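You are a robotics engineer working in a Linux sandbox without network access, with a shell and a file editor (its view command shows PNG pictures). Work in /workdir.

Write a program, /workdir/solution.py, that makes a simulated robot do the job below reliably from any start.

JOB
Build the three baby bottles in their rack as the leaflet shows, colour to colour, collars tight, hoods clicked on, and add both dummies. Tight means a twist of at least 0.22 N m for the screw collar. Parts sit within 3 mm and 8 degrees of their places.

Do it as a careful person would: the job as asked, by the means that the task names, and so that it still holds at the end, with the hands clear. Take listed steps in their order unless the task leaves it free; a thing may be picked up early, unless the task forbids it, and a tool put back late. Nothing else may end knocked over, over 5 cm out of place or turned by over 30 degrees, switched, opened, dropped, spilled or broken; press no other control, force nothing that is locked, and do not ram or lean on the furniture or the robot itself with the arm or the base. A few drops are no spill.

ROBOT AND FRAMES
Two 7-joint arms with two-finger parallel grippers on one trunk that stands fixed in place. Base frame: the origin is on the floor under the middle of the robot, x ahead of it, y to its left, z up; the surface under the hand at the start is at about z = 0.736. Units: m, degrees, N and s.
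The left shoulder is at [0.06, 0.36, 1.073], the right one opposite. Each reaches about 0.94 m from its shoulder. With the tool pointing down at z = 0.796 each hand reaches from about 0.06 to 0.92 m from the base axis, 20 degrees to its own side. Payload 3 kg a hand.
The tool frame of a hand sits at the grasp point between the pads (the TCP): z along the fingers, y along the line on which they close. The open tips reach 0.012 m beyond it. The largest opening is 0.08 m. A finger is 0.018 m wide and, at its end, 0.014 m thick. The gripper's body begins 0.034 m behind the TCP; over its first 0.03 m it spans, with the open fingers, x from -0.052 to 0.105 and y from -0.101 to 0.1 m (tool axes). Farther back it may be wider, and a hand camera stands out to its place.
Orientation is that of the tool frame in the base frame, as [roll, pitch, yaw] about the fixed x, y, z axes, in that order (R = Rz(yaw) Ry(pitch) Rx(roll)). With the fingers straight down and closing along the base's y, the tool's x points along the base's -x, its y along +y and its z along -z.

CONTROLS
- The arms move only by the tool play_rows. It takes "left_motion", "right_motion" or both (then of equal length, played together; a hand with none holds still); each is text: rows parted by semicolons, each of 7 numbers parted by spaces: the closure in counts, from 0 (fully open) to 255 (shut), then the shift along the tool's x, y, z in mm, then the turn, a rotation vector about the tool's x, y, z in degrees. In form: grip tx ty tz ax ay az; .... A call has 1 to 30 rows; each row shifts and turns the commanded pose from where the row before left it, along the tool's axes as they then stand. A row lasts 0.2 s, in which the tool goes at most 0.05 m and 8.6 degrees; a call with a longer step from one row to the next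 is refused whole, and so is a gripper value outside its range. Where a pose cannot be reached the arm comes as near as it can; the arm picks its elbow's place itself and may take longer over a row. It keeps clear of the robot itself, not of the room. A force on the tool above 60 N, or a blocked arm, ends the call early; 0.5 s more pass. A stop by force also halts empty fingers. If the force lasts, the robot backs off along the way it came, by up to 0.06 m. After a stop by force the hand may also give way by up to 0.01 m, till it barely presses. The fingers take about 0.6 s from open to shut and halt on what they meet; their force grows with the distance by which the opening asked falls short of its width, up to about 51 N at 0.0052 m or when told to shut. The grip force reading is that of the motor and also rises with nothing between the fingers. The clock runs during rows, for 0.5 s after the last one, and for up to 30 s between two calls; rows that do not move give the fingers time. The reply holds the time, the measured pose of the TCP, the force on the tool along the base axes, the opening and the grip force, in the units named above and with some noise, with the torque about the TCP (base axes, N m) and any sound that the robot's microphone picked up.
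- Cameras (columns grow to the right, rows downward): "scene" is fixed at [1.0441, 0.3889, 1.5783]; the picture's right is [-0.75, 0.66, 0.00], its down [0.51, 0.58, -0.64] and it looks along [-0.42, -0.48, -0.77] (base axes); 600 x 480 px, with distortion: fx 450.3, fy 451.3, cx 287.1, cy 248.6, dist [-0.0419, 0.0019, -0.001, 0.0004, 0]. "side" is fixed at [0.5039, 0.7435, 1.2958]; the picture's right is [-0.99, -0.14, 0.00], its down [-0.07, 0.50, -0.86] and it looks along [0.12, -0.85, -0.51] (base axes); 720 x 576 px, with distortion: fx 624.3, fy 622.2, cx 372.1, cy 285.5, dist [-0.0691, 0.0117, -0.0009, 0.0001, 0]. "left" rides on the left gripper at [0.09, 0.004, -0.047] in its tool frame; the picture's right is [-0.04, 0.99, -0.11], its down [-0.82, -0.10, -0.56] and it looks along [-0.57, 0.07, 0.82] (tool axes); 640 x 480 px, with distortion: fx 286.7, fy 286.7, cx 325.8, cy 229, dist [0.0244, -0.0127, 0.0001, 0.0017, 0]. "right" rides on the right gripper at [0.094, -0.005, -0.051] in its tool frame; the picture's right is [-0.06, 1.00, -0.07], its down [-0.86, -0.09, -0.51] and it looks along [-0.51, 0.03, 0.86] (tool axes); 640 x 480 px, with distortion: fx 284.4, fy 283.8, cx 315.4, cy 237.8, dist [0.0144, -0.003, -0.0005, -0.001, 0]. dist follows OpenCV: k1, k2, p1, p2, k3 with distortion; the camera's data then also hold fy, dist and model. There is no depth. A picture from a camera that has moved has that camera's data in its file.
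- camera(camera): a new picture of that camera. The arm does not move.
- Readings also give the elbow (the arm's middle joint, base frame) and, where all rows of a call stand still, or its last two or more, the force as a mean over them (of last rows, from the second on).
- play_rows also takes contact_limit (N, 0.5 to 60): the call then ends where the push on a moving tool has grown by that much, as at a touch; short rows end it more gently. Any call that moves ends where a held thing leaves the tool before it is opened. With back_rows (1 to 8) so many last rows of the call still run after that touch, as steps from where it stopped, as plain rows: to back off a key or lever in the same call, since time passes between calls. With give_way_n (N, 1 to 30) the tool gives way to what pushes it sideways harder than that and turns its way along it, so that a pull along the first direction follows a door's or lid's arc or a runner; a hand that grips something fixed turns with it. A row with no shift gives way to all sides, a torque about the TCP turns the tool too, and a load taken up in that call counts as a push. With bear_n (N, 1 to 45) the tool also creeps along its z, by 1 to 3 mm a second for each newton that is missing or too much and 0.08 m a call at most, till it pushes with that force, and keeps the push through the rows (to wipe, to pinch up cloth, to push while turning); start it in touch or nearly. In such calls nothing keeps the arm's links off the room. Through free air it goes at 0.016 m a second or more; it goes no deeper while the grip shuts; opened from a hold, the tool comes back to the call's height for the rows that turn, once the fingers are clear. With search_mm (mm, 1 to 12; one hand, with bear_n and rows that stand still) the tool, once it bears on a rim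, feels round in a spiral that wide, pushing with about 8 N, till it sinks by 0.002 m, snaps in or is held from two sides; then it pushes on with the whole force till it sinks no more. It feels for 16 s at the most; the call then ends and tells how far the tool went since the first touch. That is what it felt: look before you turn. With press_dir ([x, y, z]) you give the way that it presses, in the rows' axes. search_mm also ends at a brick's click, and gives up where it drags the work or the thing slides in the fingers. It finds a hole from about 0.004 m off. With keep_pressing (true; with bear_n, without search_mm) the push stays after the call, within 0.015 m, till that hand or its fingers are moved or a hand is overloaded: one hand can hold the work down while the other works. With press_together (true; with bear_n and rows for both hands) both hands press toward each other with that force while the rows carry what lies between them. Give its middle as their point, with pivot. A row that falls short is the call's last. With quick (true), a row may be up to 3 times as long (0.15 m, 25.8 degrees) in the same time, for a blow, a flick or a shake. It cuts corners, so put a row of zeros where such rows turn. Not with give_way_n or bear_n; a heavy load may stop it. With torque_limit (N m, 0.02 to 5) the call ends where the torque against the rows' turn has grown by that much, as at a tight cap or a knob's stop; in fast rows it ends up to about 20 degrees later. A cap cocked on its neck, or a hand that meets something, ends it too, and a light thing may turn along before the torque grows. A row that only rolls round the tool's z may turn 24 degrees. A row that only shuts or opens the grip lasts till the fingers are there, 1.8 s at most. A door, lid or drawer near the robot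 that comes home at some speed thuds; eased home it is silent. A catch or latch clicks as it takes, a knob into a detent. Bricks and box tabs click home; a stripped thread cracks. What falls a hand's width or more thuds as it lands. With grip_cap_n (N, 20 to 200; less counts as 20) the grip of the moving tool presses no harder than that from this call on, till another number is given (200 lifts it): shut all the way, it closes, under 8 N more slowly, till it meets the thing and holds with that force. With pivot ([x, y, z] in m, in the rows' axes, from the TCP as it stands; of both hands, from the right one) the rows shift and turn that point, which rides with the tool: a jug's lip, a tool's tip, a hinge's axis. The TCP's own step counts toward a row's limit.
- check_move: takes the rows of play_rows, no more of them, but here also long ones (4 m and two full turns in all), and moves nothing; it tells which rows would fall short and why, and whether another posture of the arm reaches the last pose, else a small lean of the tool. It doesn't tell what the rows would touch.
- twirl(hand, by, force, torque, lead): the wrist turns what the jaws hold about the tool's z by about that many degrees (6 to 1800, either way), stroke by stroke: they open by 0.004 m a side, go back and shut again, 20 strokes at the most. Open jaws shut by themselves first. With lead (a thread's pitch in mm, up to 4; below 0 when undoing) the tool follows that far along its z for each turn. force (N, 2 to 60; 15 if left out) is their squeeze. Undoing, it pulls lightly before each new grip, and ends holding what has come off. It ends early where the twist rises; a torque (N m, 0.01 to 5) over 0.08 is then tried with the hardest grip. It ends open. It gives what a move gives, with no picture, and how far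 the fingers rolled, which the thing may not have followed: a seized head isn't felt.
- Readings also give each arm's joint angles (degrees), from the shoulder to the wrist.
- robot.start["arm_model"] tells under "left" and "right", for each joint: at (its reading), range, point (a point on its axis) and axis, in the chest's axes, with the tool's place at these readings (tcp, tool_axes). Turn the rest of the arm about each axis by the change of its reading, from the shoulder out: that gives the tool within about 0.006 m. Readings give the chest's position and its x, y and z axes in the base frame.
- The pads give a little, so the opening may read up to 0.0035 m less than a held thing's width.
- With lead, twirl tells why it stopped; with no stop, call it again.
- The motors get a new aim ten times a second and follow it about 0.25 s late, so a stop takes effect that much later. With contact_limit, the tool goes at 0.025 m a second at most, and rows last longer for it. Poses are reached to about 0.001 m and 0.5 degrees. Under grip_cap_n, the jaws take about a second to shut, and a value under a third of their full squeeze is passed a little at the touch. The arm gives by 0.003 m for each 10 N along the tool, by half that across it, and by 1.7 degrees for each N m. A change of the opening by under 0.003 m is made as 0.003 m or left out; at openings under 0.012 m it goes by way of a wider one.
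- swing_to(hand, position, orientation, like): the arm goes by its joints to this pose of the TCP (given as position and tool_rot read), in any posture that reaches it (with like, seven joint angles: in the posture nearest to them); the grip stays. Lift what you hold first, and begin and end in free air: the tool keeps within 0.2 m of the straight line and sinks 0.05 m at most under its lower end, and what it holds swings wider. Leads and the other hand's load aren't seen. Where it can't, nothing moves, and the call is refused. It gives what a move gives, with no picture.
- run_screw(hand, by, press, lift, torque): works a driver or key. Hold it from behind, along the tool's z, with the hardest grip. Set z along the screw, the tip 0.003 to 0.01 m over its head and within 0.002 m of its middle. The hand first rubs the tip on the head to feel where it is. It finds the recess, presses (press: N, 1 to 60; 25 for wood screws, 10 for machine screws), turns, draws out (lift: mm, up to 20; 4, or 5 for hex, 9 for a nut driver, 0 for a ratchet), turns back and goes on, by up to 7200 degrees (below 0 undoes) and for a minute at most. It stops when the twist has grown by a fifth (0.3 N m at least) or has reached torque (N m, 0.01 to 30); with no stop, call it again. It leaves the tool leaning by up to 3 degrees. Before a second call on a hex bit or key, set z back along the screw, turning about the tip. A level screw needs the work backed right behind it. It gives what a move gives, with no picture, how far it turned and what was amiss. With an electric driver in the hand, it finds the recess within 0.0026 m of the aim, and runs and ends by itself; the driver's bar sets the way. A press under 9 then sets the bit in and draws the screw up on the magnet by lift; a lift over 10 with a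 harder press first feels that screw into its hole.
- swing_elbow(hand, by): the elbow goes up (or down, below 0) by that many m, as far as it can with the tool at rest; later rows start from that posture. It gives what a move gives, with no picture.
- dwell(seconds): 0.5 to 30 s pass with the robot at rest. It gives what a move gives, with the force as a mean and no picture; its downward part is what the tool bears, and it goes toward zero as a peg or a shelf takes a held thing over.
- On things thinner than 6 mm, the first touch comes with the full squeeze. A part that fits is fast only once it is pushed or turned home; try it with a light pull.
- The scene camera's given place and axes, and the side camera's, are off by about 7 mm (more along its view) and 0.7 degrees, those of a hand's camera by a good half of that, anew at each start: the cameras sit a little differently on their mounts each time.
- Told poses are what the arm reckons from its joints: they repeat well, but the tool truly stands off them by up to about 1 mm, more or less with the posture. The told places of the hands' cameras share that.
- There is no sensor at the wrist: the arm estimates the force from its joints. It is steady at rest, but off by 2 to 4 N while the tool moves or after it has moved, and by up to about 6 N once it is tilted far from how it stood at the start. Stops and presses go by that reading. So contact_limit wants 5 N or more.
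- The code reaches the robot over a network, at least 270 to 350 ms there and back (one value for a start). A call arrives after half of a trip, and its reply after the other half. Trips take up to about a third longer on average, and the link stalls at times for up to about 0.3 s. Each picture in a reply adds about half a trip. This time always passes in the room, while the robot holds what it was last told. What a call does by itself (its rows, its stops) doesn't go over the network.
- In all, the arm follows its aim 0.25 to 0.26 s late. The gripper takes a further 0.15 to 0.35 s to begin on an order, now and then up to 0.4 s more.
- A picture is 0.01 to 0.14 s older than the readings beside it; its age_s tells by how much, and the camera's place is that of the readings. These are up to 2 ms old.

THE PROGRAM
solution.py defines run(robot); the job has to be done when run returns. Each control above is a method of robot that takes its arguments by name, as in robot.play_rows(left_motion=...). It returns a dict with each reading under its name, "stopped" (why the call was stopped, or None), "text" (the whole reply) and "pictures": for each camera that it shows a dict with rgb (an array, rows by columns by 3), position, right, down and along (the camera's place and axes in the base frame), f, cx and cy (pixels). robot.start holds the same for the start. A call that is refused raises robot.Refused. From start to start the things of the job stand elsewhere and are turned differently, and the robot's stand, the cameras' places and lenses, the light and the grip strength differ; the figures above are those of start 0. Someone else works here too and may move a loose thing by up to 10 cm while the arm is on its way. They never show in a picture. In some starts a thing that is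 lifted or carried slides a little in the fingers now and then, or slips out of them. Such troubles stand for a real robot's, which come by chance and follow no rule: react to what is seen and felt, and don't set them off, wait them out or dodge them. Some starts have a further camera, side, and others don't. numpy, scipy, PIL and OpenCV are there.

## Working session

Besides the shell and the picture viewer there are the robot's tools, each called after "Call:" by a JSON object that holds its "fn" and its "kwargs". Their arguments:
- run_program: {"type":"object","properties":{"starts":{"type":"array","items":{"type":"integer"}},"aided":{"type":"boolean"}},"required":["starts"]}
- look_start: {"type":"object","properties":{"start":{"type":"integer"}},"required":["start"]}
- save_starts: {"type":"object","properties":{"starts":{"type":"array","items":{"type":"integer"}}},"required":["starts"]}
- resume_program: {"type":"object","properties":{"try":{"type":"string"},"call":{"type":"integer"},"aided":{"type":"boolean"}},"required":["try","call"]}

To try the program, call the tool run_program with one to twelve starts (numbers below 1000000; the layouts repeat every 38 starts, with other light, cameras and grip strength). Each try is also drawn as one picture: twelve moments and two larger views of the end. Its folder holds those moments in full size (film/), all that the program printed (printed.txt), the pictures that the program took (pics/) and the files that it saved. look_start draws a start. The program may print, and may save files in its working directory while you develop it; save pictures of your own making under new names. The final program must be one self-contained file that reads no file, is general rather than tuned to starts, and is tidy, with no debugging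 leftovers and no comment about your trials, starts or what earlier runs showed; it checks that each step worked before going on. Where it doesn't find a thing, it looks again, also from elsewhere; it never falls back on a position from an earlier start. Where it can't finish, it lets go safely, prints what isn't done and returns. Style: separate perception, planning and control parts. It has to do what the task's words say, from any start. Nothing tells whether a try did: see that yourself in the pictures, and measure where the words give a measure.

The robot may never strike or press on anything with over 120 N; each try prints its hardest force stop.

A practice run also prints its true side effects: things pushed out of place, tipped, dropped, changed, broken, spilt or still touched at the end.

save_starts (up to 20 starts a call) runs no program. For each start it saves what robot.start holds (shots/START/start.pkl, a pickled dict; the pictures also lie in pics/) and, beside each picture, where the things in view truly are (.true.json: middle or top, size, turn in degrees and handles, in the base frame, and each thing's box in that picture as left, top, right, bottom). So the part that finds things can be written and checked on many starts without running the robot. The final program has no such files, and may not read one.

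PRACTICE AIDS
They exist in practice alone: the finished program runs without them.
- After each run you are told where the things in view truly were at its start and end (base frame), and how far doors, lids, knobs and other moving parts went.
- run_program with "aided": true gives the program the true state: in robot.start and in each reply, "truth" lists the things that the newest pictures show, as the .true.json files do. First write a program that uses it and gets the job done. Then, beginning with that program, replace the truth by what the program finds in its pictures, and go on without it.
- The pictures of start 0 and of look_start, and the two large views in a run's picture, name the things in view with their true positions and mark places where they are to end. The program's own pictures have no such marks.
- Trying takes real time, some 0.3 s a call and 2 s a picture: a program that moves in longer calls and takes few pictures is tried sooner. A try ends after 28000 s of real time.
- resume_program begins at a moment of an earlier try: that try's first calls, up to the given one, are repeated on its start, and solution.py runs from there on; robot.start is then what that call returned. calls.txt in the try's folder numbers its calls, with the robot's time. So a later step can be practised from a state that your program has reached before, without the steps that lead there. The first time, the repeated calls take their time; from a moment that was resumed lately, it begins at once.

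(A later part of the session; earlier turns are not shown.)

```bash
cd /workdir; cat src/p0_head.py src/p4_job.py
```

```text
"""Builds three baby bottles in their rack and adds both dummies.

Lengths are in mm, angles in degrees and poses are 4 x 4 matrices in the base frame.
The file runs from shapes over perception, planning and control to the job itself.
"""
import copy
import itertools
from dataclasses import dataclass, replace
from functools import cache, cached_property, partial

import cv2
import numpy as np
from scipy import ndimage
from scipy.spatial.transform import Rotation


class Setback(Exception):
    """A step did not work out; the job looks again and tries anew."""


# ----------------------------------------------------------------------------------------------
# Geometry (all of it also takes stacks of poses)
# ----------------------------------------------------------------------------------------------

def norm(vectors):
    return np.linalg.norm(vectors, axis=-1)


def unit(vectors):
    return vectors / (norm(vectors)[..., None] + 1e-12)


def frame(position=(0, 0, 0), rotation=np.eye(3)):
    position, rotation = np.asarray(position, float), np.asarray(rotation, float)
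    pose = np.zeros(np.broadcast_shapes(position.shape[:-1], rotation.shape[:-2]) + (4, 4))
    pose[..., :3, :3], pose[..., :3, 3], pose[..., 3, 3] = rotation, position, 1
    return pose


def shift(x=0, y=0, z=0):
    return frame(np.stack(np.broadcast_arrays(x, y, z), -1))


def rotation(vector):
    return Rotation.from_rotvec(vector, degrees=True).as_matrix()


def turn(axis, angle):
    return frame(rotation=rotation(np.multiply.outer(angle, np.eye(3)["xyz".index(axis)])))


def motion(step):
    """The pose change given by a shift and a rotation vector."""
    return frame(step[..., :3], rotation(step[..., 3:]))


def step_between(start, end):
    """The shift and rotation vector, in the axes of start, that lead to end."""
    change = np.linalg.inv(start) @ end
    return np.concatenate([change[..., :3, 3], Rotation.from_matrix(change[..., :3, :3]).as_rotvec(degrees=True)], -1)


def apply(pose, points):
    return np.asarray(points, float) @ np.swapaxes(pose[..., :3, :3], -1, -2) + pose[..., None, :3, 3]


def squared_up(axes):
    left, _, right = np.linalg.svd(axes)
    return left @ right


def tilt_of(pose):
    return np.degrees(np.arccos(np.clip(pose[..., 2, 2], -1, 1)))


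def combinations(*values):
    return np.array(list(itertools.product(*values)), float).T


DOWN = frame(rotation=np.diag([-1, 1, -1]))


# ----------------------------------------------------------------------------------------------
# The job
# ----------------------------------------------------------------------------------------------

class Job:
    def __init__(self, robot):
        self.hands = [Hand(robot, "left"), Hand(robot, "right")]
        self.scene = Scene(np.mean([hand.pose[1, 3] for hand in self.hands]))
        self.planner = Planner(self.scene, self.hands)
        self.origin = None  # where the part in the hand came from
        self.nudges = itertools.cycle((0, -60, 50))

    def move(self, hand, goal, gap=None):
        """Takes a free way to the goal; tells whether the arm got there."""
        if abs(hand.joints[2]) > 28:
            hand.raise_elbow()
        route = self.planner.route(hand, goal, hand.gap if gap is None else gap)
        if not route:
            return False
        if gap is not None:
            hand.set_opening(gap)
        hand.parked = False
        if not hand.follow(route):
            hand.check_load()
        if abs(hand.joints[2]) > 35:
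            hand.raise_elbow()
        return hand.off(goal) < 12

    def park(self, hand):
        for _ in range(3):
            hand.parked = hand.parked or self.move(hand, self.planner.home(hand))
            if hand.parked:
                return
            note(" NO HOME", hand.joints)  # dev
            self.planner.other(hand).rise(50)
            hand.rise(40)
        raise Setback("the arm finds no way back")

    def travel(self, hand, goal, gap=None):
        """Brings the hand to the goal, if need be by way of its waiting place; the other hand makes room."""
        self.park(self.planner.other(hand))
        if self.move(hand, goal, gap):
            return
        note(" DETOUR", hand.off(goal), hand.joints)  # dev
        self.park(hand)
        if abs(hand.joints[2]) > 15:
            hand.untangle()
        if not self.move(hand, goal, gap):
            hand.arm.missed.append(goal)
            raise Setback("the arm does not get there")

    def views_from(self, hand, poses):
        self.park(self.planner.other(hand))
        return [hand.look() for pose in poses if self.move(hand, pose, 80) or hand.off(pose) < 80]

    def survey(self, nudge):
        return [view for hand in sorted(self.hands, key=lambda hand: hand.parked)
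                for view in self.views_from(hand, self.planner.survey(hand, nudge))]

    def look_at(self, point):
        hand = min(self.hands, key=lambda hand: abs(norm(point - hand.arm.shoulder) - 600) + 100 * hand.parked)
        return self.views_from(hand, self.planner.viewpoints(hand, point, 3, turning=130))

    def get_bearings(self):
        views = []
        for _ in range(3):
            views = views[-10:] + self.survey(next(self.nudges))
            if self.scene.find_rack(views):
                break
        else:
            raise Setback("the rack is nowhere to be seen")
        for hand in sorted(self.hands, key=lambda hand: hand.parked):
            views += self.views_from(hand, self.planner.viewpoints(hand, self.scene.rack.centre, 5))
        self.scene.take_stock(views)

    def come_down(self, hand, pose, height):
        hand.reach(shift(z=height) @ pose, within=1.3)
        free = hand.force[2]
        if hand.feel_down(pose) < 3.5:
            hand.reach(pose)
        if hand.pose[2, 3] > pose[2, 3] + 3.5 or hand.force[2] > free + 8:
            raise Setback("something is in the fingers' way")

    def confirm(self, hand, part):
        """The loose part as the hand sees it from close by."""
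        seen = self.scene.track(part, [hand.look()])
        if not seen:
            self.scene.refuted.append(part)
            raise Setback("the part is not where it was")
        return seen

    def pick(self, plan):
        hand = plan.hand
        self.travel(hand, shift(z=HOVER) @ plan.pick.pose, plan.pick.opening)
        part = self.confirm(hand, min(self.scene.loose, key=lambda part: norm(part.centre - plan.pick.body.centre)))
        pick = lowered_onto(plan.pick.body, plan.pick.pose, part)
        hand.tried.append(pick)
        self.come_down(hand, pick, min(HOVER, part.points[:, 2].max() - pick[2, 3] + 22))
        hand.close(22)
        note(" grip", hand.gap, plan.grip.width, hand.force)  # dev
        if not hand.grips(part, plan.grip.width):
            raise Setback("the fingers missed the part")
        hand.tried.pop()
        self.scene.loose.remove(part)
        load = np.linalg.inv(hand.pose) @ pick @ np.linalg.inv(plan.grip.pose)
        hand.load, hand.width, self.origin = replace(part, pose=shift(y=-load[1, 3]) @ load), plan.grip.width, part
        hand.rise(HOVER)

    def regard_load(self, hand):
        view = hand.look()
        hand.load.squash = np.clip((hand.gap + 0.5) / hand.width, SOFT.get(hand.load.kind, 1), 1)
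        held = self.scene.held(hand.load.moved(view.tool), view)
        if held:
            hand.load = held.moved(np.linalg.inv(view.tool))
        else:
            hand.check_load()
        return view, held

    def hover(self, hand, pose):
        if abs(step_between(hand.pose, pose)[3:]).max() > 8:
            self.travel(hand, shift(z=20) @ pose)
        hand.reach(pose, within=0.7)

    def line_up(self, hand, step, height):
        """Brings the held part that high over its seat by sight; returns the tool pose that seats it."""
        for _ in range(4):
            view, held = self.regard_load(hand)
            if not held:
                raise Setback("the part has shifted in the fingers")
            seat = self.scene.aim(step, view, [held])
            if not seat:
                raise Setback("the rack is not where it was")
            place = self.planner.delivery(hand, seat, step.below[-1:])
            if place is None:
                raise Setback("the part has shifted too far in the fingers")
            was_there = hand.off(shift(z=height) @ place) < 4
            self.hover(hand, shift(z=height) @ place)
            if was_there:
                break
        return place

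    def release(self, hand, opening):
        """Opens the fingers. A thin wall may cling to a pad; it is rocked off."""
        part = replace(hand.load, squash=1)
        for _ in range(5):
            hand.open(opening)
            if part.kind not in SOFT or not self.scene.clings(part.moved(hand.pose), hand.look(), (opening - hand.width) / 2):
                return
            note(" CLINGS")  # dev
            hand.open(hand.width + 7)
            hand.follow(hand.pose @ turn("y", np.array([10, -10, 0])), contact_limit=15)

    def insert(self, plan, step):
        hand, height = plan.hand, ENTRIES[step.kind] * self.scene.rack.scale + 12
        self.travel(hand, hand.arm.drawn_in(shift(z=height + 20) @ plan.place.pose, least=-6))
        for nudge in ((0, 0), (0, 0), (1.3, 0), (-1.3, 0), (0, 1.2), (0, -1.2), (2.6, 0), (-2.6, 0)):
            place = self.line_up(hand, step, height) @ shift(*nudge)
            short = hand.feel_down(shift(z=-1.5) @ place) - 1.5
            note(" down", hand.pose[:3, 3] - place[:3, 3], hand.force, hand.gap, hand.heard)  # dev
            if short < (8 if step.kind in SOFT else 3.5):
                break
            hand.reach(shift(z=height + 20) @ place, within=2)
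        else:
            raise Setback("the part does not go in")
        self.release(hand, plan.place.opening)
        hand.rise(50)
        views = [hand.look()]
        self.scene.track_rack(views)
        step.placed = self.scene.is_seated(step, self.scene.sighting(step, views))
        if not step.placed:
            raise Setback("the part does not sit right")

    def set_down(self, hand, approach):
        """Puts the hand's load on the table."""
        self.travel(hand, shift(z=HOVER) @ approach.pose)
        self.regard_load(hand)
        place = self.planner.delivery(hand, approach.body)
        if place is None:
            place = approach.pose
        self.hover(hand, shift(z=25) @ place)
        hand.feel_down(shift(z=-2) @ place)
        note(" set down", hand.pose[:3, 3] - place[:3, 3], hand.force)  # dev
        self.scene.loose.append(levelled(replace(hand.load.moved(hand.pose), squash=1)))
        self.release(hand, approach.opening)
        hand.rise(HOVER)
        if not self.scene.track(self.scene.loose[-1], [hand.look()]):
            self.scene.update(self.look_at(approach.body.centre))

    def drag_out(self, part):
        plan = self.planner.drag(part)
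        if not plan:
            self.scene.loose.remove(part)
            self.scene.refuted.append(part)
            self.scene.update(self.look_at(part.centre))
            raise Setback("no hand gets at the part")
        hand, gap, first, last = plan
        note("DRAG", part.name, hand.side, first[:3, 3], last[:3, 3] - first[:3, 3], 180 - tilt_of(first))  # dev
        self.travel(hand, shift(z=HOVER) @ first, 60)
        self.confirm(hand, part)
        hand.tried.append(first)
        hand.open(gap)
        hand.reach(shift(z=12) @ first, within=2)
        hand.follow([shift(z=-10) @ first], stride=2, contact_limit=7)
        note(" touch", hand.pose[:3, 3] - first[:3, 3], hand.force)  # dev
        hand.follow(shift(z=hand.pose[2, 3] - last[2, 3] - 3) @ np.array([first, last]), stride=3, contact_limit=25)
        note(" dragged", hand.pose[:3, 3] - last[:3, 3], hand.force)  # dev
        hand.rise(HOVER)
        self.scene.update(self.look_at(last[:3, 3]))

    def hand_over(self, giver, taker):
        """Passes the load from one hand to the other, which takes it by its crown."""
        self.regard_load(giver)
        (given, taken), crown = self.planner.meeting(giver, taker), crown_grip(giver.load)
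        note(" meet", given[:3, 3], given[:3, 2], taken[:3, 2], giver.arm.solve(given[None])[0], taker.arm.solve(taken[None])[0])  # dev
        self.travel(giver, given)
        giver.reach(given)
        if not self.move(taker, taken @ shift(z=-HOVER), crown.width + 12):
            raise Setback("the arm does not get there")
        note(" met", giver.joints, taker.joints)  # dev
        expected = giver.load.moved(giver.pose)
        taken = lowered_onto(expected, taken, self.scene.offered(expected, [giver.look(), taker.look()]))
        taker.reach(taken @ shift(z=-25))
        if taker.follow([taken], stride=3, contact_limit=9) or taker.off(taken) < 3:
            taker.close(22)
        note(" taken", taker.off(taken), taker.gap, crown.width, taker.force, giver.force, giver.gap)  # dev
        if taker.grips(giver.load, crown.width):
            load = replace(giver.load, pose=np.linalg.inv(taker.pose) @ taken @ np.linalg.inv(crown.pose))
            taker.load, taker.width = load, crown.width
        free = giver if taker.load else taker
        free.open(free.gap + 14)
        free.follow([free.pose @ shift(z=-HOVER)], stride=8)
        if not taker.load:
            raise Setback("the other hand missed the part")

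    def relay(self, parts, step):
        """Stands one of the parts on a spot from which it can be put in, or else drags it into the open."""
        targets = self.planner.way_stations(parts[0], step)
        if plan := self.planner.transfer(parts, top_grips(parts[0]), targets):
            note("RELAY", step.kind, plan.hand.side, plan.cost, plan.grip.lean, plan.place.body.centre)  # dev
            self.pick(plan)
        elif plans := self.planner.handover(parts[0], targets):
            note("HANDOVER", step.kind, plans[0].hand.side, plans[0].cost, plans[0].grip.lean, tilt_of(parts[0].pose))  # dev
            self.pick(plans[0])
            self.hand_over(plans[0].hand, (plan := plans[1]).hand)
        else:
            return self.drag_out(parts[0])
        self.set_down(plan.hand, plan.place)

    def tighten(self, step):
        collar = self.scene.seat(step)
        thread, opening = (THREAD_START - SEAT_HEIGHTS["collar"]) * collar.scale, 2 * collar.size + 5
        hand, poses = self.planner.stroke(shift(z=-thread) @ collar.pose, lambda lean: crown_grip(collar, lean).pose,
                                          opening, [step, *step.below])
        self.travel(hand, shift(z=45) @ poses[0], opening)
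        view = hand.look()
        seat, seen = self.scene.aim(step, view), self.scene.sighting(step, [view])
        if not (seat and self.scene.is_seated(step, seen)):
            raise Setback("the collar is not where it was")
        poses = frame(seat.centre - collar.centre) @ poses
        wrench = Wrench(hand, poses, seat, np.clip(thread + seen.centre[2] - seat.centre[2], 0, thread + 1))
        self.come_down(hand, shift(z=wrench.height) @ poses[0], 12)
        along_rack = self.scene.rack.pose[:3, 0] * (-1 if step.spot[0] > 0 else 1)
        for angle, harder, enough in ((700, False, 0.38), (0, True, 0.32), (240, True, 0.22)):
            wrench.run_down(angle)
            if wrench.twist(along_rack, harder) > enough:
                break
        else:
            raise Setback("the collar does not get tight")
        hand.rise(40)

    def click(self, step):
        hood = self.scene.seat(step)

        def has_clicked():
            return any("snap" in hand.heard for hand in self.hands)

        hand, poses = self.planner.stroke(frame(hood.at(hood.shape.height)), finger_tips, 0, [step, *step.below])
        press = min(poses, key=hand.off)
        self.travel(hand, shift(z=30) @ press, 0)
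        hand.reach(shift(z=12) @ press)
        hand.feel_down(press)
        for force in (20, 33, 45):
            hand.bear(force, np.zeros((6, 6)))
            note(" press", hand.pose[:3, 3] - press[:3, 3], hand.force, hand.heard)  # dev
            if has_clicked():
                break
        else:
            hand.follow([shift(z=-6) @ hand.pose], stride=1)
        hand.follow([shift(z=45) @ hand.pose], stride=12)
        hand.set_opening(60)
        hand.reach(shift(z=35) @ press, within=3)
        if not has_clicked():
            raise Setback("the hood does not click")

    def make_room_at_posts(self):
        """Slides the empty rack a little, if the posts would be out of reach behind the finished bottles."""
        offset, ring = self.planner.rack_shift(), self.scene.seat(self.scene.steps[1])
        if offset.any():
            opening = RING[1] * ring.scale + 12
            hand, poses = self.planner.stroke(ring.pose, lambda lean: top_grip(RING, ring.scale, lean).pose, opening)
            pose = poses[len(poses) // 2]
            self.travel(hand, shift(z=45) @ pose, opening)
            seat = self.scene.aim(self.scene.steps[1], hand.look())
            if not seat:
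                raise Setback("the rack is not where it was")
            self.come_down(hand, frame(seat.centre - ring.centre) @ pose, 25)
            hand.close(200)
            before = hand.pose
            hand.follow([frame(offset) @ hand.pose], stride=3, contact_limit=20)
            self.scene.rack = self.scene.rack.moved(shift(*(hand.pose - before)[:2, 3]))
            hand.open(opening)
            hand.rise(50)
            self.scene.update(self.look_at(self.scene.rack.centre))

    def clear_rack_sides(self):
        """Moves the parts away that the bottles would hem in."""
        for step in self.scene.steps[:2:-1]:
            for part in self.planner.hemmed_in(step):
                self.carefully(f"the {part.name}", self.relay, [part], step)

    def do(self, step):
        if not (step.placed or self.scene.parts_for(step)):
            self.scene.update(self.survey(next(self.nudges)) + self.look_at(self.scene.rack.centre), least=0.14)
        if not step.placed:
            parts = self.scene.parts_for(step)
            if not parts:
                raise Setback("the part is nowhere to be seen")
            plan = self.planner.to_seat(parts, step)
            if not plan:
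                self.relay(parts, step)
                return
            note(step.label, plan.hand.side, plan.cost, "lean", plan.grip.lean)  # dev
            for hand in self.hands:
                hand.heard = ""
            self.pick(plan)
            self.insert(plan, step)
        if step.kind == "collar":
            self.tighten(step)
        if step.kind == "hood":
            self.click(step)
        step.done = True

    def recover(self):
        """Frees the working hand without dropping anything, and looks at what is around it."""
        hand = min(self.hands, key=lambda hand: (not hand.load, hand.parked))
        spot = np.append(hand.pose[:2, 3], self.scene.level + 30)
        hand.check_load()
        if not hand.load:
            hand.open(hand.gap + 12 * (hand.closure == 255))
        if hand.pose[2, 3] < self.scene.level + 240:
            hand.rise(50)
        if hand.load:
            self.set_down(hand, self.planner.refuge(hand, self.origin))
        self.scene.update(self.look_at(spot))

    def carefully(self, label, action, *arguments):
        for action, arguments in [(action, arguments)] + 4 * [(self.recover, ())]:
            try:
                return action(*arguments)
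            except Setback as setback:
                print(f"Setback with {label}: {setback}.")
        raise Setback("the hands can't be freed for another try")

    def work(self):
        self.get_bearings()
        self.carefully("the rack", self.make_room_at_posts)
        self.clear_rack_sides()
        for tries in (6, 3, 2):
            for step in self.scene.steps:
                for _ in range(tries):
                    if not step.done and all(lower.done for lower in step.below):
                        self.carefully(step.label, self.do, step)
            self.scene.update(self.look_at(self.scene.rack.centre))
            if all(step.done for step in self.scene.steps):
                break

    def withdraw(self, hand):
        """Sets down what the hand may still hold and takes it out of the way."""
        if hand.load:
            hand.feel_down(shift(z=self.scene.level - hand.load.moved(hand.pose).points[:, 2].min()) @ hand.pose)
        if hand.closure == 255:
            hand.open(hand.gap + 14)
            hand.rise(HOVER)
        self.park(hand)

    def run(self):
        for action in [self.work] + [partial(self.withdraw, hand) for hand in self.hands]:
            try:
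                action()
            except Setback as setback:
                print(f"Giving up: {setback}.")
        undone = [step.label for step in self.scene.steps if not step.done]
        print("Not done: " + "; ".join(undone) + "." if undone else "All three bottles are built and both dummies are in.")


def run(robot):
    Job(robot).run()
```

```bash
cd /workdir; cat src/p3_hand.py; cat dev/devtail.py
```

```text
# ----------------------------------------------------------------------------------------------
# Control
# ----------------------------------------------------------------------------------------------

class Hand:
    def __init__(self, robot, side):
        self.robot, self.side, self.sign = robot, side, 1 if side == "left" else -1
        self.arm = Arm(robot.start, side)
        self.camera = Camera(self.picture(), self.arm.tool)
        self.load, self.width = None, 0  # the held part in the tool frame, and its width between the fingers
        self.closure, self.parked, self.heard = 0, False, ""
        self.tried = []  # the poses at which it has gone for a part without getting it
        self.read(robot.start)

    def read(self, reply):
        def reading(name):
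            return np.array(reply[f"{self.side}_{name}"], float)

        attitude = Rotation.from_euler("xyz", reading("tool_rot"), degrees=True).as_matrix()
        self.pose, self.joints = frame(1000 * reading("position"), attitude), reading("joint angles")
        self.gap, self.force, self.torque = 1000 * reading("finger_gap"), reading("force"), reading("ft_torque")
        self.heard += "".join(row for row in reply["text"].splitlines() if row.startswith("heard"))

    def call(self, control, **arguments):
        """Calls one of the robot's controls; tells whether it ran without a stop."""
        try:
            reply = control(**arguments)
        except self.robot.Refused as refusal:
            raise Setback(f"the robot refused a move: {refusal}") from refusal
        self.read(reply)
        return not (reply["stopped"] or "out of reach" in reply["text"])

    def picture(self):
        return self.robot.camera(camera=self.side)["pictures"][self.side]

    def look(self):
        return View(self.camera, self.picture(), self.gap)

    def play(self, steps, **options):
        rows = [" ".join([str(self.closure), *(f"{value:.3f}" for value in step)]) for step in steps]
        return all(self.call(self.robot.play_rows, **{f"{self.side}_motion": "; ".join(rows[first:first + 30])}, **options)
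                   for first in range(0, len(rows), 30))

    def follow(self, waypoints, stride=48, **options):
        """Goes through the waypoints, more slowly where the way leads down."""
        poses = [self.pose]
        for waypoint in waypoints:
            steep = unit(waypoint[:3, 3] - poses[-1][:3, 3])[2] < -0.7
            poses.extend(line(poses[-1], waypoint, min(stride, 20) if steep else stride, 8.4))
        return self.play(step_between(np.array(poses[:-1]), np.array(poses[1:])), **options)

    def off(self, pose):
        """How far the tool is from the pose; a degree counts as 1.5 mm."""
        return norm(step_between(self.pose, pose) * [1, 1, 1, 1.5, 1.5, 1.5])

    def check_load(self):
        if self.load:
            self.play(np.zeros((8, 6)))
            if self.gap < 3:
                self.load = None
                raise Setback("the part slipped out of the fingers")

    def reach(self, pose, within=0.9):
        """Goes straight to a pose nearby and corrects what is left over."""
        for _ in range(3):
            if self.off(pose) > within and not self.follow([pose], stride=10):
                self.check_load()
                raise Setback("the hand was stopped")
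        if self.off(pose) > within + 2.5:
            raise Setback("the arm falls short")

    def feel_down(self, pose):
        """Goes gently down to the pose, or until it meets something; tells how far above the pose it ends."""
        for limit in (7, 11):
            if self.follow([pose], stride=3, contact_limit=limit) or self.off(pose) < 3.5:
                break
            self.check_load()
            self.follow([shift(z=self.pose[2, 3] - pose[2, 3] + 2) @ pose])
        return self.pose[2, 3] - pose[2, 3]

    def raise_elbow(self):
        before = self.joints  # dev
        self.call(self.robot.swing_elbow, hand=self.side, by=0.3)
        note(" ELBOW", before, self.joints)  # dev

    def untangle(self):
        """Swings into the planned posture for the present pose; this takes free air all round."""
        self.call(self.robot.swing_to, hand=self.side, position=(self.pose[:3, 3] / 1000).tolist(),
                  orientation=Rotation.from_matrix(self.pose[:3, :3]).as_euler("xyz", degrees=True).tolist(),
                  like=self.arm.solve(self.pose[None])[0][0].tolist())

    def rise(self, height):
        if not self.follow([self.arm.drawn_in(shift(z=height) @ self.pose, least=-9)], stride=15):
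            self.check_load()

    def set_opening(self, gap):
        self.closure = int(np.clip(round(255 * (1 - gap / 80)), 0, 255))

    def open(self, gap):
        self.set_opening(gap)
        self.load = None
        self.play(np.zeros((1, 6)))

    def close(self, force):
        self.closure = 255
        if not self.play(np.zeros((1, 6)), grip_cap_n=force):
            self.play(np.zeros((3, 6)))

    def grips(self, part, width):
        return self.closure == 255 and max(3, SOFT.get(part.kind, 1) * width - 6) < self.gap < width + 3.5

    def bear(self, force, steps):
        """Plays the steps while pressing straight down with that force."""
        return self.play(steps, bear_n=force, press_dir=(-self.pose[2, :3]).round(3).tolist())


class Wrench:
    """Turns a collar by its narrow top. Pressed onto the rack, the bottle holds against the twist."""
    SIDE_PUSH = 12
    RELAXED = 0.75  # what is left of the twist once the hand stands still to read it

    def __init__(self, hand, poses, collar, height):
        self.hand, self.home, self.sweep, self.collar, self.height = hand, poses[0], 10 * (len(poses) - 1), collar, height
        self.opening, self.pace = hand.gap, 20 if tilt_of(poses[0]) > 179 else 8
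        self.idle = []  # what the twist reads with open fingers

    def turning(self, angle, pace):
        count = int(np.ceil(abs(angle) / pace))
        return np.tile(step_between(self.home, spun(self.home, self.collar.centre, -angle / count)), (count, 1))

    def shifting(self, offset):
        return np.append(np.asarray(offset) @ self.hand.pose[:3, :3], np.zeros(3))

    def take_hold(self):
        for _ in range(3):
            self.hand.reach(shift(z=self.height) @ self.home, within=0.8)
            self.idle.append(self.hand.torque[2])
            self.hand.close(200)
            excess = self.hand.gap + 2 - CROWN_GRIPS["collar"][1] * self.collar.scale
            if abs(excess) < 3:
                return
            note(" REGRIP", excess)  # dev
            self.hand.open(self.opening)
            self.home = shift(z=1.7 * np.sign(excess)) @ self.home
        raise Setback("the fingers missed the collar")

    def let_go(self, angle):
        self.hand.open(self.opening)
        for steps in ([self.shifting([0, 0, 14])], self.turning(-angle, self.pace)):
            self.hand.play(steps)
            self.idle.append(self.hand.torque[2])

    def run_down(self, angle):
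        for _ in range(int(np.ceil(angle / self.sweep))):
            self.take_hold()
            z = self.hand.pose[2, 3]  # dev
            self.hand.bear(18, [*np.zeros((4, 6)), *self.turning(self.sweep, self.pace)])
            note(" run", self.sweep, self.height, z - self.home[2, 3], self.hand.pose[2, 3] - self.home[2, 3], self.hand.gap / self.collar.scale, stack_truth(self.collar, self.hand))  # dev
            self.height = max(0, self.height - THREAD_PITCH * self.sweep / 360)
            self.let_go(self.sweep)

    def twist(self, sideways, harder):
        """Turns on in small steps under a hard press, and tells the mean twist that this takes."""
        hand, twists, offset = self.hand, [], np.zeros(3)
        self.take_hold()
        start, rest = hand.pose[:3, 3], hand.force
        hand.bear(45, np.zeros((5, 6)))
        for _ in range(11):
            push = self.SIDE_PUSH - 3 * max(0, (hand.pose[:3, 3] - start) @ sideways - 3.5)
            lack = 0.3 * (hand.force - rest + push * sideways) * [1, 1, 0]
            if harder:
                hand.play(self.turning(4, 2) + self.shifting(lack + [0, 0, 0.3 * (hand.force[2] - 52)]) / 2)
            else:
                hand.bear(45, self.turning(4, 2) + self.shifting(lack) / 2)
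            offset += lack
            twists.append(hand.torque[2])
        force, away = hand.force - rest, hand.pose[:3, 3] - start  # dev
        hand.bear(45, self.turning(4, 1) - self.shifting(offset) / 4)
        hand.bear(15, np.zeros((4, 6)))
        self.let_go(48)
        note(" twist", np.mean(twists[2:]) - np.mean(self.idle), np.int32(100 * np.array(twists)).tolist(), np.mean(self.idle), -force @ sideways, force[2], away @ sideways, away[2], stack_truth(self.collar, hand))  # dev
        return (np.mean(twists[2:]) - np.mean(self.idle)) / self.RELAXED


# ---- dev only ----
import pickle as _pk, time as _time, traceback as _tb
_S = dict(t=0, truth=[], rec=[], quiet=False)
def _f(x):
    if isinstance(x, (float, np.floating)) or (isinstance(x, np.ndarray) and x.ndim == 0): return ('%.2f' if abs(x) < 10 else '%.1f') % x
    if isinstance(x, np.ndarray): return '[' + ' '.join('%.1f' % v for v in x.ravel()) + ']'
    return str(x)
_LINES = []
def note(*a):
    _LINES.append('%4d ' % _S['t'] + ' '.join(_f(x) for x in a))
    if _S.get('echo'): _print(_LINES[-1])
_print = print
def print(*a):
    note('PRINT', *a)
    if not str(a[0]).startswith('Setback'): _print(*a)
def true_off(body, axes):
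    T = [t for t in _S['truth'] if body.kind == t['name'].split()[1] and norm(1000 * np.array(t['centre']) - body.centre) < 30]
    return 'true%s t%d' % (_f((1000 * np.array(T[0]['centre']) - body.centre) @ axes[:3, :3]), T[0]['tilt']) if T else ''
def stack_truth(seat, hand):
    if not _S['truth']: return ''
    T = {t['name'].split()[1]: t for t in _S['truth'] if norm(1000 * np.array(t['centre'][:2]) - seat.centre[:2]) < 15}
    if 'collar' in T and 'bottle' in T: return 'b %d rel %d dz %d' % (T['bottle']['yaw'], (T['bottle']['yaw'] - T['collar']['yaw']) % 360, 1000 * (T['collar']['centre'][2] - T['bottle']['centre'][2]) + .5)
    return 'b %d' % T['bottle']['yaw'] if 'bottle' in T else ''
class _Rec:
    def __init__(s, robot): s.robot = robot; s.start = robot.start; s.Refused = robot.Refused
    def __getattr__(s, name):
        def call(**k):
            try: r = getattr(s.robot, name)(**k)
            except s.robot.Refused as e:
                note('REFUSED', name, e); _S['rec'].append((name, k, None)); raise
            _S['rec'].append((name, k, {**r, 'pictures': {c: {a: b for a, b in p.items() if a != 'rgb'} for c, p in (r.get('pictures') or {}).items()}}))
            _S['t'] = r.get('time_s', _S['t']); _S['truth'] = r.get('truth') or _S['truth']
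            if name != 'camera':
                ex = [l for l in r['text'].split('\n') if not l.startswith(('left_', 'right_', 'time_s', 'chest', 'left joints', 'right joints', 'stops so far', 'stopped in'))]
                if ex or (r['stopped'] and 'contact_limit' not in k): note('   >>', str(r['stopped'])[:100], ' | '.join(ex)[:200])
            return r
        return call
_S['sights'] = []; _S['cams'] = {}
_look = Hand.look
def _tagged(hand):
    v = _look(hand); v.key = (sum(c[0] == 'camera' for c in _S['rec']) - 1, hand.side, v.gap); _S['cams'][hand.side] = hand.camera; return v
Hand.look = _tagged
def _logged(name):
    f = getattr(Scene, name)
    def g(*a, **k):
        top = not _S.get('depth'); _S['depth'] = _S.get('depth', 0) + 1
        try:
            if top and _S['rec']: _S['sights'].append((name, _S['t'], _pk.dumps(_plain((a, k))), _S['truth']))
            return f(*a, **k)
        finally: _S['depth'] -= 1
    setattr(Scene, name, g)
def _plain(x, memo=None):
    memo = {} if memo is None else memo
    if isinstance(x, View): return {'@': 'View', 'key': x.key}
    if isinstance(x, (Scene, Body, Step)):
        if id(x) not in memo:
            memo[id(x)] = d = {'@': type(x).__name__}; d.update({k: _plain(v, memo) for k, v in vars(x).items()})
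        return memo[id(x)]
    if isinstance(x, (list, tuple)): return type(x)(_plain(y, memo) for y in x)
    if isinstance(x, dict): return {k: _plain(v, memo) for k, v in x.items()}
    return np.float32(x) if isinstance(x, np.ndarray) and x.size > 100 else x
for _n in ('find_rack', 'take_stock', 'update', 'track_rack', 'track', 'held', 'aim', 'sighting', 'offered', 'clings'): _logged(_n)
_run = run
def run(robot):
    t0, c0 = _time.time(), _time.process_time()
    try: _run(_Rec(robot))
    except Exception: print(_tb.format_exc()[-900:])
    _print('setbacks', sum('PRINT Setback' in l for l in _LINES), 'twists', *[l.split()[2] for l in _LINES if l[6:11] == 'twist'])
    note('real', _time.time() - t0, 'cpu', _time.process_time() - c0)
    if not _S.get('echo'):
        _pk.dump(({k: v for k, v in robot.start.items() if k != 'pictures'}, _S['rec']), open('rec.pkl', 'wb')); _pk.dump((_S['sights'], {k: vars(c) for k, c in _S['cams'].items()}), open('sights.pkl', 'wb')); open('notes.txt', 'w').write('\n'.join(_LINES) + '\n')
```

```bash
cd /workdir; cat src/p1a_shapes.py src/p2a_arm.py
```

```text
# ----------------------------------------------------------------------------------------------
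# Shapes
# ----------------------------------------------------------------------------------------------

BLUE, GREEN, YELLOW, ORANGE, PINK, GREY, WHITE, TABLE, PALE, DARK, OWN, ANY = range(12)
COLOUR_NAMES = {BLUE: "blue ", GREEN: "green ", YELLOW: "yellow "}


def revolve(radial, axial, angles):
    return np.stack(np.broadcast_arrays(radial * np.cos(angles), radial * np.sin(angles), axial), -1)


def evenly(start, end, spacing, least=1):
    count = max(least, round(abs(end - start) / spacing))
    return start + (np.arange(count) + 0.5) * (end - start) / count


class Lathe:
    """A turned solid, given by corners (radius, height, paint up to the next corner)."""

    def __init__(self, corners, at=(0, 0, 0)):
        self.at, corners = np.array(at, float), np.array(corners, float)
        self.starts, self.sides = corners[:-1, :2], np.diff(corners[:, :2], axis=0)
        normals = unit(self.sides[:, ::-1] * [1, -1])
        creases, skin, self.flanks = [], [], []
        for index, (start, side, normal) in enumerate(zip(self.starts, self.sides, normals)):
            if index:
                angles = evenly(0, 2 * np.pi, 2.5 / start[0], 12)
                creases.append(np.stack([self.at + revolve(*start, angles), revolve(1, 0, angles + np.pi / 2),
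                                         revolve(*normals[index - 1], angles), revolve(*normal, angles)], 1))
            if abs(normal[0]) > 0.15:
                self.flanks += [(*(start + share * side), *normal) for share in evenly(0, 1, 2.5 / norm(side))]
            for share in evenly(0, 1, 5 / norm(side)):
                radius, height = start + share * side
                angles = evenly(0, 2 * np.pi, 5 / radius, 6)
                skin.append(np.column_stack([self.at + revolve(radius, height, angles), revolve(*normal, angles),
                                             np.full(len(angles), corners[index, 2])]))
        self.creases, self.skin, self.flanks = np.concatenate(creases), np.concatenate(skin), np.array(self.flanks)

    def grazed(self, eye):
        """Points and tangents where the line of sight grazes the round flanks."""
        eye = eye - self.at
        radius, height, outward, upward = self.flanks.T
        cosine = (radius - upward * (eye[2] - height) / outward) / (norm(eye[:2]) + 1e-9)
        radius, height, outward, upward = self.flanks[abs(cosine) < 1].T
        angles = np.arctan2(eye[1], eye[0]) + np.outer([-1, 1], np.arccos(cosine[abs(cosine) < 1]))
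        return np.stack([self.at + revolve(radius, height, angles), revolve(-upward, outward, angles)], 2).reshape(-1, 2, 3)

    def hides(self, points, eye):
        rays, points = unit(eye - points), points - self.at
        rise = np.where(abs(self.sides[:, 1]) < 0.01, 0.01, self.sides[:, 1])
        slope = self.sides[:, 0] / rise
        radius, growth = self.starts[:, 0] + slope * (points[:, 2:] - self.starts[:, 1]), slope * rays[:, 2:]
        square = (rays[:, :2] ** 2).sum(1, keepdims=True) - growth ** 2 + 1e-12
        linear = (points[:, :2] * rays[:, :2]).sum(1, keepdims=True) - radius * growth
        root = linear ** 2 - square * ((points[:, :2] ** 2).sum(1, keepdims=True) - radius ** 2)
        way = (np.multiply.outer([-1, 1], np.sqrt(abs(root))) - linear) / square
        share = (points[:, 2:] + way * rays[:, 2:] - self.starts[:, 1]) / rise
        return ((root > 0) & (way > 0.5) & (abs(share - 0.5) <= 0.5)).any((0, 2))


class Block:
    """A cuboid, given by its spans along x, y and z."""

    def __init__(self, *spans, paint=ANY):
        self.spans, self.paint = np.sort(np.array(spans, float)), paint
        self.corners = combinations(*self.spans).T

    def grid(self, fixed, spacing):
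        return combinations(*[[span[fixed[axis]]] if axis in fixed else evenly(*span, spacing)
                              for axis, span in enumerate(self.spans)]).T

    @cached_property
    def creases(self):
        axes = np.eye(3)
        return np.concatenate([
            np.stack(np.broadcast_arrays(self.grid({one: first, other: second}, 6), axes[3 - one - other],
                                         (2 * first - 1) * axes[one], (2 * second - 1) * axes[other]), 1)
            for one, other in ((0, 1), (0, 2), (1, 2)) for first in (0, 1) for second in (0, 1)])

    @cached_property
    def skin(self):
        return np.array([(*point, *((2 * end - 1) * np.eye(3)[axis]), self.paint)
                         for axis in range(3) for end in (0, 1) for point in self.grid({axis: end}, 12)])

    def grazed(self, eye):
        return np.zeros((0, 2, 3))

    def hides(self, points, eye):
        ways = np.sort((self.spans - points[..., None]) / (unit(eye - points)[..., None] + 1e-12))
        enters, leaves = ways[..., 0].max(1), ways[..., 1].min(1)
        return (leaves > np.maximum(enters, 0.5)) & (enters < norm(eye - points))

    def distance(self, points):
        beyond = abs(points - self.spans.mean(1)) - np.diff(self.spans)[:, 0] / 2
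        return norm(np.maximum(beyond, 0)) + np.minimum(beyond.max(-1), 0)


class Shape:
    def __init__(self, *solids):
        self.solids = solids
        self.creases = np.concatenate([solid.creases for solid in solids])
        self.sharp = (self.creases[:, 2] * self.creases[:, 3]).sum(1) < 0.82
        skin = np.concatenate([solid.skin for solid in solids])
        self.points, self.normals, self.paints = skin[:, :3], skin[:, 3:6], skin[:, 6].astype(int)
        self.height, self.radius = self.creases[:, 0, 2].max(), norm(self.creases[:, 0, :2]).max()

    def hides(self, points, eye):
        return np.any([solid.hides(points, eye) for solid in self.solids], 0)

    def outline(self, eye):
        """Pairs of points, 0.1 mm apart, along all the edges that the eye can see."""
        facing = np.einsum("nkj,nj->nk", self.creases[:, 2:], eye - self.creases[:, 0]) > 0
        shown = np.where(self.sharp, facing.any(1), facing[:, 0] ^ facing[:, 1])
        edges = np.concatenate([self.creases[shown, :2]] + [solid.grazed(eye) for solid in self.solids])
        edges = edges[~self.hides(edges[:, 0], eye)]
        return np.stack([edges[:, 0], edges[:, 0] + 0.1 * edges[:, 1]])


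def tube(outer, inner, height, paint, at):
    return Lathe([(outer + 0.5, 0, ANY), (outer, 0, paint), (outer, height, paint), (inner, height, ANY),
                  (inner, 0, ANY), (inner - 0.5, 0, ANY)], at)


PLATE = 6.3
RINGS = {BLUE: (-90, 21, PLATE), GREEN: (0, 21, PLATE), YELLOW: (90, 21, PLATE)}
POSTS = [(-45, -33, PLATE), (45, -33, PLATE)]
LEAFLET_LEAN = 62
SHAPES = {
    "bottle": Shape(Lathe([(0, 0, ANY), (25, 0, ANY), (25, 80, ANY), (23, 86.1, ANY), (17.7, 90.3, ANY),
                           (17.6, 104.5, ANY), (14.7, 104.5, ANY), (14.7, 90, ANY)]),
                    Lathe([(25, 49.2, ANY), (25.1, 49.2, OWN), (25.1, 75.9, ANY), (25, 75.9, ANY)])),
    "vent": Shape(Lathe([(0, 0, ANY), (4.7, 0, PALE), (4.8, 39, PALE), (13.8, 39, PALE), (13.9, 44.5, ANY),
                         (16.9, 44.7, ANY), (16.9, 47.9, PALE), (6.3, 47.9, PALE), (6.4, 58.3, ANY),
                         (5, 60.2, PALE), (0, 60.4, ANY)])),
    "teat": Shape(Lathe([(0, 9, ANY), (7.8, 9, ANY), (7.8, 0, ORANGE), (17.3, 0, ANY), (17.3, 1.8, ORANGE),
                         (12.6, 1.8, ORANGE), (12.6, 10.4, ORANGE), (10.5, 17.1, ORANGE), (5.2, 24.1, ORANGE),
                         (5.9, 31, ORANGE), (4.2, 36.3, ORANGE), (0, 36.8, ANY)])),
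    "collar": Shape(Lathe([(0, 0, DARK), (18, 0.1, ANY), (18, 0, OWN), (22.4, 0, OWN), (22.4, 16.5, OWN),
                           (19.4, 17.3, OWN), (19.4, 24.1, OWN), (13.2, 24.1, ANY), (13.2, 24, DARK), (0, 24, ANY)])),
    "hood": Shape(Lathe([(0, 0, ANY), (21.2, 0.1, ANY), (21.2, 0, OWN), (22.4, 0, OWN), (22.4, 16.6, OWN),
                         (20.5, 30.1, OWN), (15, 37.3, OWN), (0, 37.3, ANY)])),
    "dummy": Shape(Lathe([(0, 0, ORANGE), (3.1, 0, ORANGE), (5.3, 2.1, ORANGE), (6.6, 6.9, ORANGE),
                          (4.4, 18.5, ORANGE), (5.8, 25.4, PINK), (19.3, 25.4, PINK), (20.5, 26.9, PINK),
                          (19.3, 27.8, PINK), (8.3, 29.5, PALE), (8.3, 39.2, PALE), (6.6, 42.4, PALE),
                          (0, 42.4, ANY)])),
    "rack": Shape(Block((-127.3, 127.3), (-60.4, 60.4), (2, PLATE), paint=WHITE),
                  *[tube(29.8, 25.7, 20.7, colour, at) for colour, at in RINGS.items()],
                  *[tube(10.9, 7.2, 28.2, ANY, at) for at in POSTS]),
    "strip": Shape(Block((-137.5, 137.5), (-27.6, 27.6), (0, 3.7)),
                   *[tube(8.7, 5.7, 40.5, ANY, (x, 0, 3.7)) for x in (-114, -57, 0)],
                   *[tube(10.8, 7.1, 29, ANY, (x, 0, 3.7)) for x in (57, 114)]),
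    "leaflet": Shape(Block((0, 305), (-216, 216), (-0.5, 0), paint=WHITE)),
}
PAINTS = {"vent": GREY, "teat": ORANGE, "dummy": PINK}
SEAT_HEIGHTS = {"bottle": 6.8, "vent": 67, "teat": 115.7, "collar": 100.3, "hood": 119, "dummy": 9.8}
THREAD_START, THREAD_PITCH = 106.6, 4
SOFT = {"teat": 0.717, "hood": 0.94}  # what a grip leaves of their width, at least
BULGE = np.array([-0.27, 1, 0.1])  # how a squashed part's three sizes go with its width
GUIDES = {"vent": "bottle", "teat": "vent", "collar": "bottle", "hood": "collar"}  # what each part centres on
FALLEN_TILTS = {"bottle": (90, 180), "vent": (75, 132, 180), "teat": (110,), "collar": (90, 111, 180),
                "hood": (90, 113, 180), "dummy": (61, 131, 180)}


def hand_blocks(gap):
    """The finger tips, finger roots, palm, housing, camera and wrist in the tool frame."""
    fingers = [Block((-width, width), (side * gap / 2, side * (gap / 2 + thickness)), span)
               for width, thickness, span in ((9, 14, (-10, 12)), (11, 27, (-34, -10))) for side in (-1, 1)]
    return fingers + [Block((-20, 20), (-103, 103), (-60, -34)), Block((-25, 25), (-104, 104), (-100, -60)),
                      Block((-33, 33), (-104, 104), (-145, -100)), Block((-53, -25), (-16, 16), (-84, -41)),
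                      Block((25, 80), (-8, 8), (-90, -55)), Block((68, 112), (-24, 24), (-76, -31)),
                      Block((-46, 46), (-46, 46), (-260, -110))]


@dataclass(eq=False)
class Body:
    kind: str
    pose: np.ndarray
    scale: float = 1.0
    colour: int = ANY
    squash: float = 1.0  # what a grip leaves of its width along y

    @property
    def stretch(self):
        return self.scale * self.squash ** BULGE

    @property
    def shape(self):
        return SHAPES[self.kind]

    @property
    def name(self):
        return COLOUR_NAMES.get(self.colour, "") + self.kind

    @property
    def placing(self):
        return self.pose * [*self.stretch, 1]

    @property
    def centre(self):
        return self.at(self.shape.height / 2)

    @property
    def size(self):
        return self.scale * np.hypot(self.shape.radius, self.shape.height / 2)

    @property
    def points(self):
        return apply(self.placing, self.shape.points)

    def at(self, height):
        return self.pose[:3, 3] + self.scale * height * self.pose[:3, 2]

    def local(self, points):
        return (points - self.pose[:3, 3]) @ self.pose[:3, :3] / self.stretch

    def hides(self, points, eye):
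        hidden = norm(np.cross(unit(points - eye), self.centre - eye)) < self.size
        if hidden.any():
            hidden[hidden] = self.shape.hides(self.local(points[hidden]), self.local(eye))
        return hidden

    def moved(self, change):
        return replace(self, pose=change @ self.pose)


# ----------------------------------------------------------------------------------------------
# Planning
# ----------------------------------------------------------------------------------------------

HOVER, DRAG = 60, 50
TOP_GRIPS = {"bottle": (93.5, 35.2), "vent": (50.2, 12.7), "teat": (4, 25.2), "collar": (7.5, 44.8),
             "hood": (7, 44.8), "dummy": (31, 16.6)}  # how far down the finger tips go, and the width there
CROWN_GRIPS = {**TOP_GRIPS, "teat": (26, 11.8), "collar": (19.5, 38.8), "hood": (23, 43)}  # leave the lower half free
RING = (6, 59.6)  # the same for sliding the rack
SIDE_GRIPS = {"bottle": [(45, 50), (10, 50)], "vent": [(46, 33.8), (12, 9.4)], "teat": [(4, 34.6)], "collar": [(6, 44.8)],
              "hood": [(8, 44.8)], "dummy": [(27, 41), (7, 13.2)]}  # heights and widths for taking a fallen part
ENTRIES = {"bottle": 21, "vent": 45, "teat": 13, "collar": 46, "hood": 35, "dummy": 25}  # how deep each goes in
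FOREARM = Block((-380, 55), (-120, 120), (-58, 58))


class Arm:
    """Kinematics of one arm, with its elbow kept upright."""

    def __init__(self, start, side):
        model = start["arm_model"][side]
        chest = frame(1000 * np.array(start["chest position"]), squared_up(np.array(start["chest axes"]).T))
        self.at = np.array(model["at"])
        self.points = apply(chest, 1000 * np.array(model["point"]))
        self.axes = unit(np.array(model["axis"]) @ chest[:3, :3].T)
        self.tool = chest @ frame(1000 * np.array(model["tcp"]), squared_up(np.array(model["tool_axes"]).T))
        self.shoulder = self.points[0]
        self.low, self.high = np.array(model["range"]).T + [[15], [-15]]
        self.low[3], self.low[5] = 42, 14  # a straight elbow or wrist makes the arm swing about
        self.high[3] += 9
        self.missed = []  # poses that the arm has turned out not to reach

    def forward(self, joints):
        """Tool poses, joint points and joint axes for rows of joint angles."""
        link, points, axes = frame(np.zeros((len(joints), 3))), [], []
        for point, axis, angle in zip(self.points, self.axes, (joints - self.at).T):
            points.append(link[:, :3, :3] @ point + link[:, :3, 3])
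            axes.append(link[:, :3, :3] @ axis)
            spin = rotation(angle[:, None] * axis)
            link = link @ frame(point - spin @ point, spin)
        return link @ self.tool, np.stack(points, 1), np.stack(axes, 1)

    def solve(self, poses):
        """Joint angles for the poses, and by how many degrees they keep off the limits."""
        out = poses[:, :3, 3] - 200 * poses[:, :3, 2] - self.shoulder
        joints = np.tile([0.0, 20, 0, 100, 0, 60, -45], (len(poses), 1))
        joints[:, 0] = np.degrees(np.arctan2(out[:, 1], out[:, 0])) * self.axes[0, 2]
        for _ in range(20):
            tool, points, axes = self.forward(joints)
            twist = Rotation.from_matrix(poses[:, :3, :3] @ tool[:, :3, :3].transpose(0, 2, 1)).as_rotvec()
            error = np.hstack([(poses[:, :3, 3] - tool[:, :3, 3]) / 200, twist])
            slopes = np.concatenate([np.cross(axes, tool[:, None, :3, 3] - points) / 200, axes], 2)
            slopes[:, 2] = 0
            damped = slopes.transpose(0, 2, 1) @ slopes + 1e-3 * np.eye(6)
            joints += np.degrees(slopes @ np.linalg.solve(damped, error[..., None]))[..., 0].clip(-30, 30)
            joints[:, 6] = (joints[:, 6] + 225) % 360 - 225
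            joints[:, [3, 5]] = np.maximum(joints[:, [3, 5]], self.low[[3, 5]] - 8)
        off_other_shoulder = norm(points[:, 4, :2] - self.shoulder[:2] * [1, -1])
        spare = np.minimum(np.minimum(joints - self.low, self.high - joints).min(1), (off_other_shoulder - 310) / 4)
        for missed in self.missed:
            spare[norm(step_between(missed, poses) * [1, 1, 0.3, 3, 3, 3]) < 50] = -90
        return joints, np.where(norm(error) < 0.003, spare, -90)

    def forearm(self, joints):
        """Frames at the wrist, with x along the forearm and y along the wrist's hinge."""
        _, points, axes = self.forward(joints)
        along = unit(points[:, 4] - points[:, 3])
        upward = unit(np.cross(along, axes[:, 5]))
        return frame(points[:, 4], np.stack([along, np.cross(upward, along), upward], -1))

    def sweep(self, start, end):
        """Tool poses, close together, along the even joint motion between two postures."""
        joints = np.linspace(start, end, 2 + int(abs(end - start).max() / 2))
        return self.forward(joints)[0], joints

    def drawn_in(self, pose, least=-3):
        """The pose, brought toward the shoulder as far as it takes to reach it."""
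        inward = unit((self.shoulder - pose[:3, 3]) * [1, 1, 0])
        poses = frame(np.outer([*range(0, 300, 10), *range(-10, -150, -10)], inward)) @ pose
        return poses[np.argmax(self.solve(poses)[1] > least)]
```

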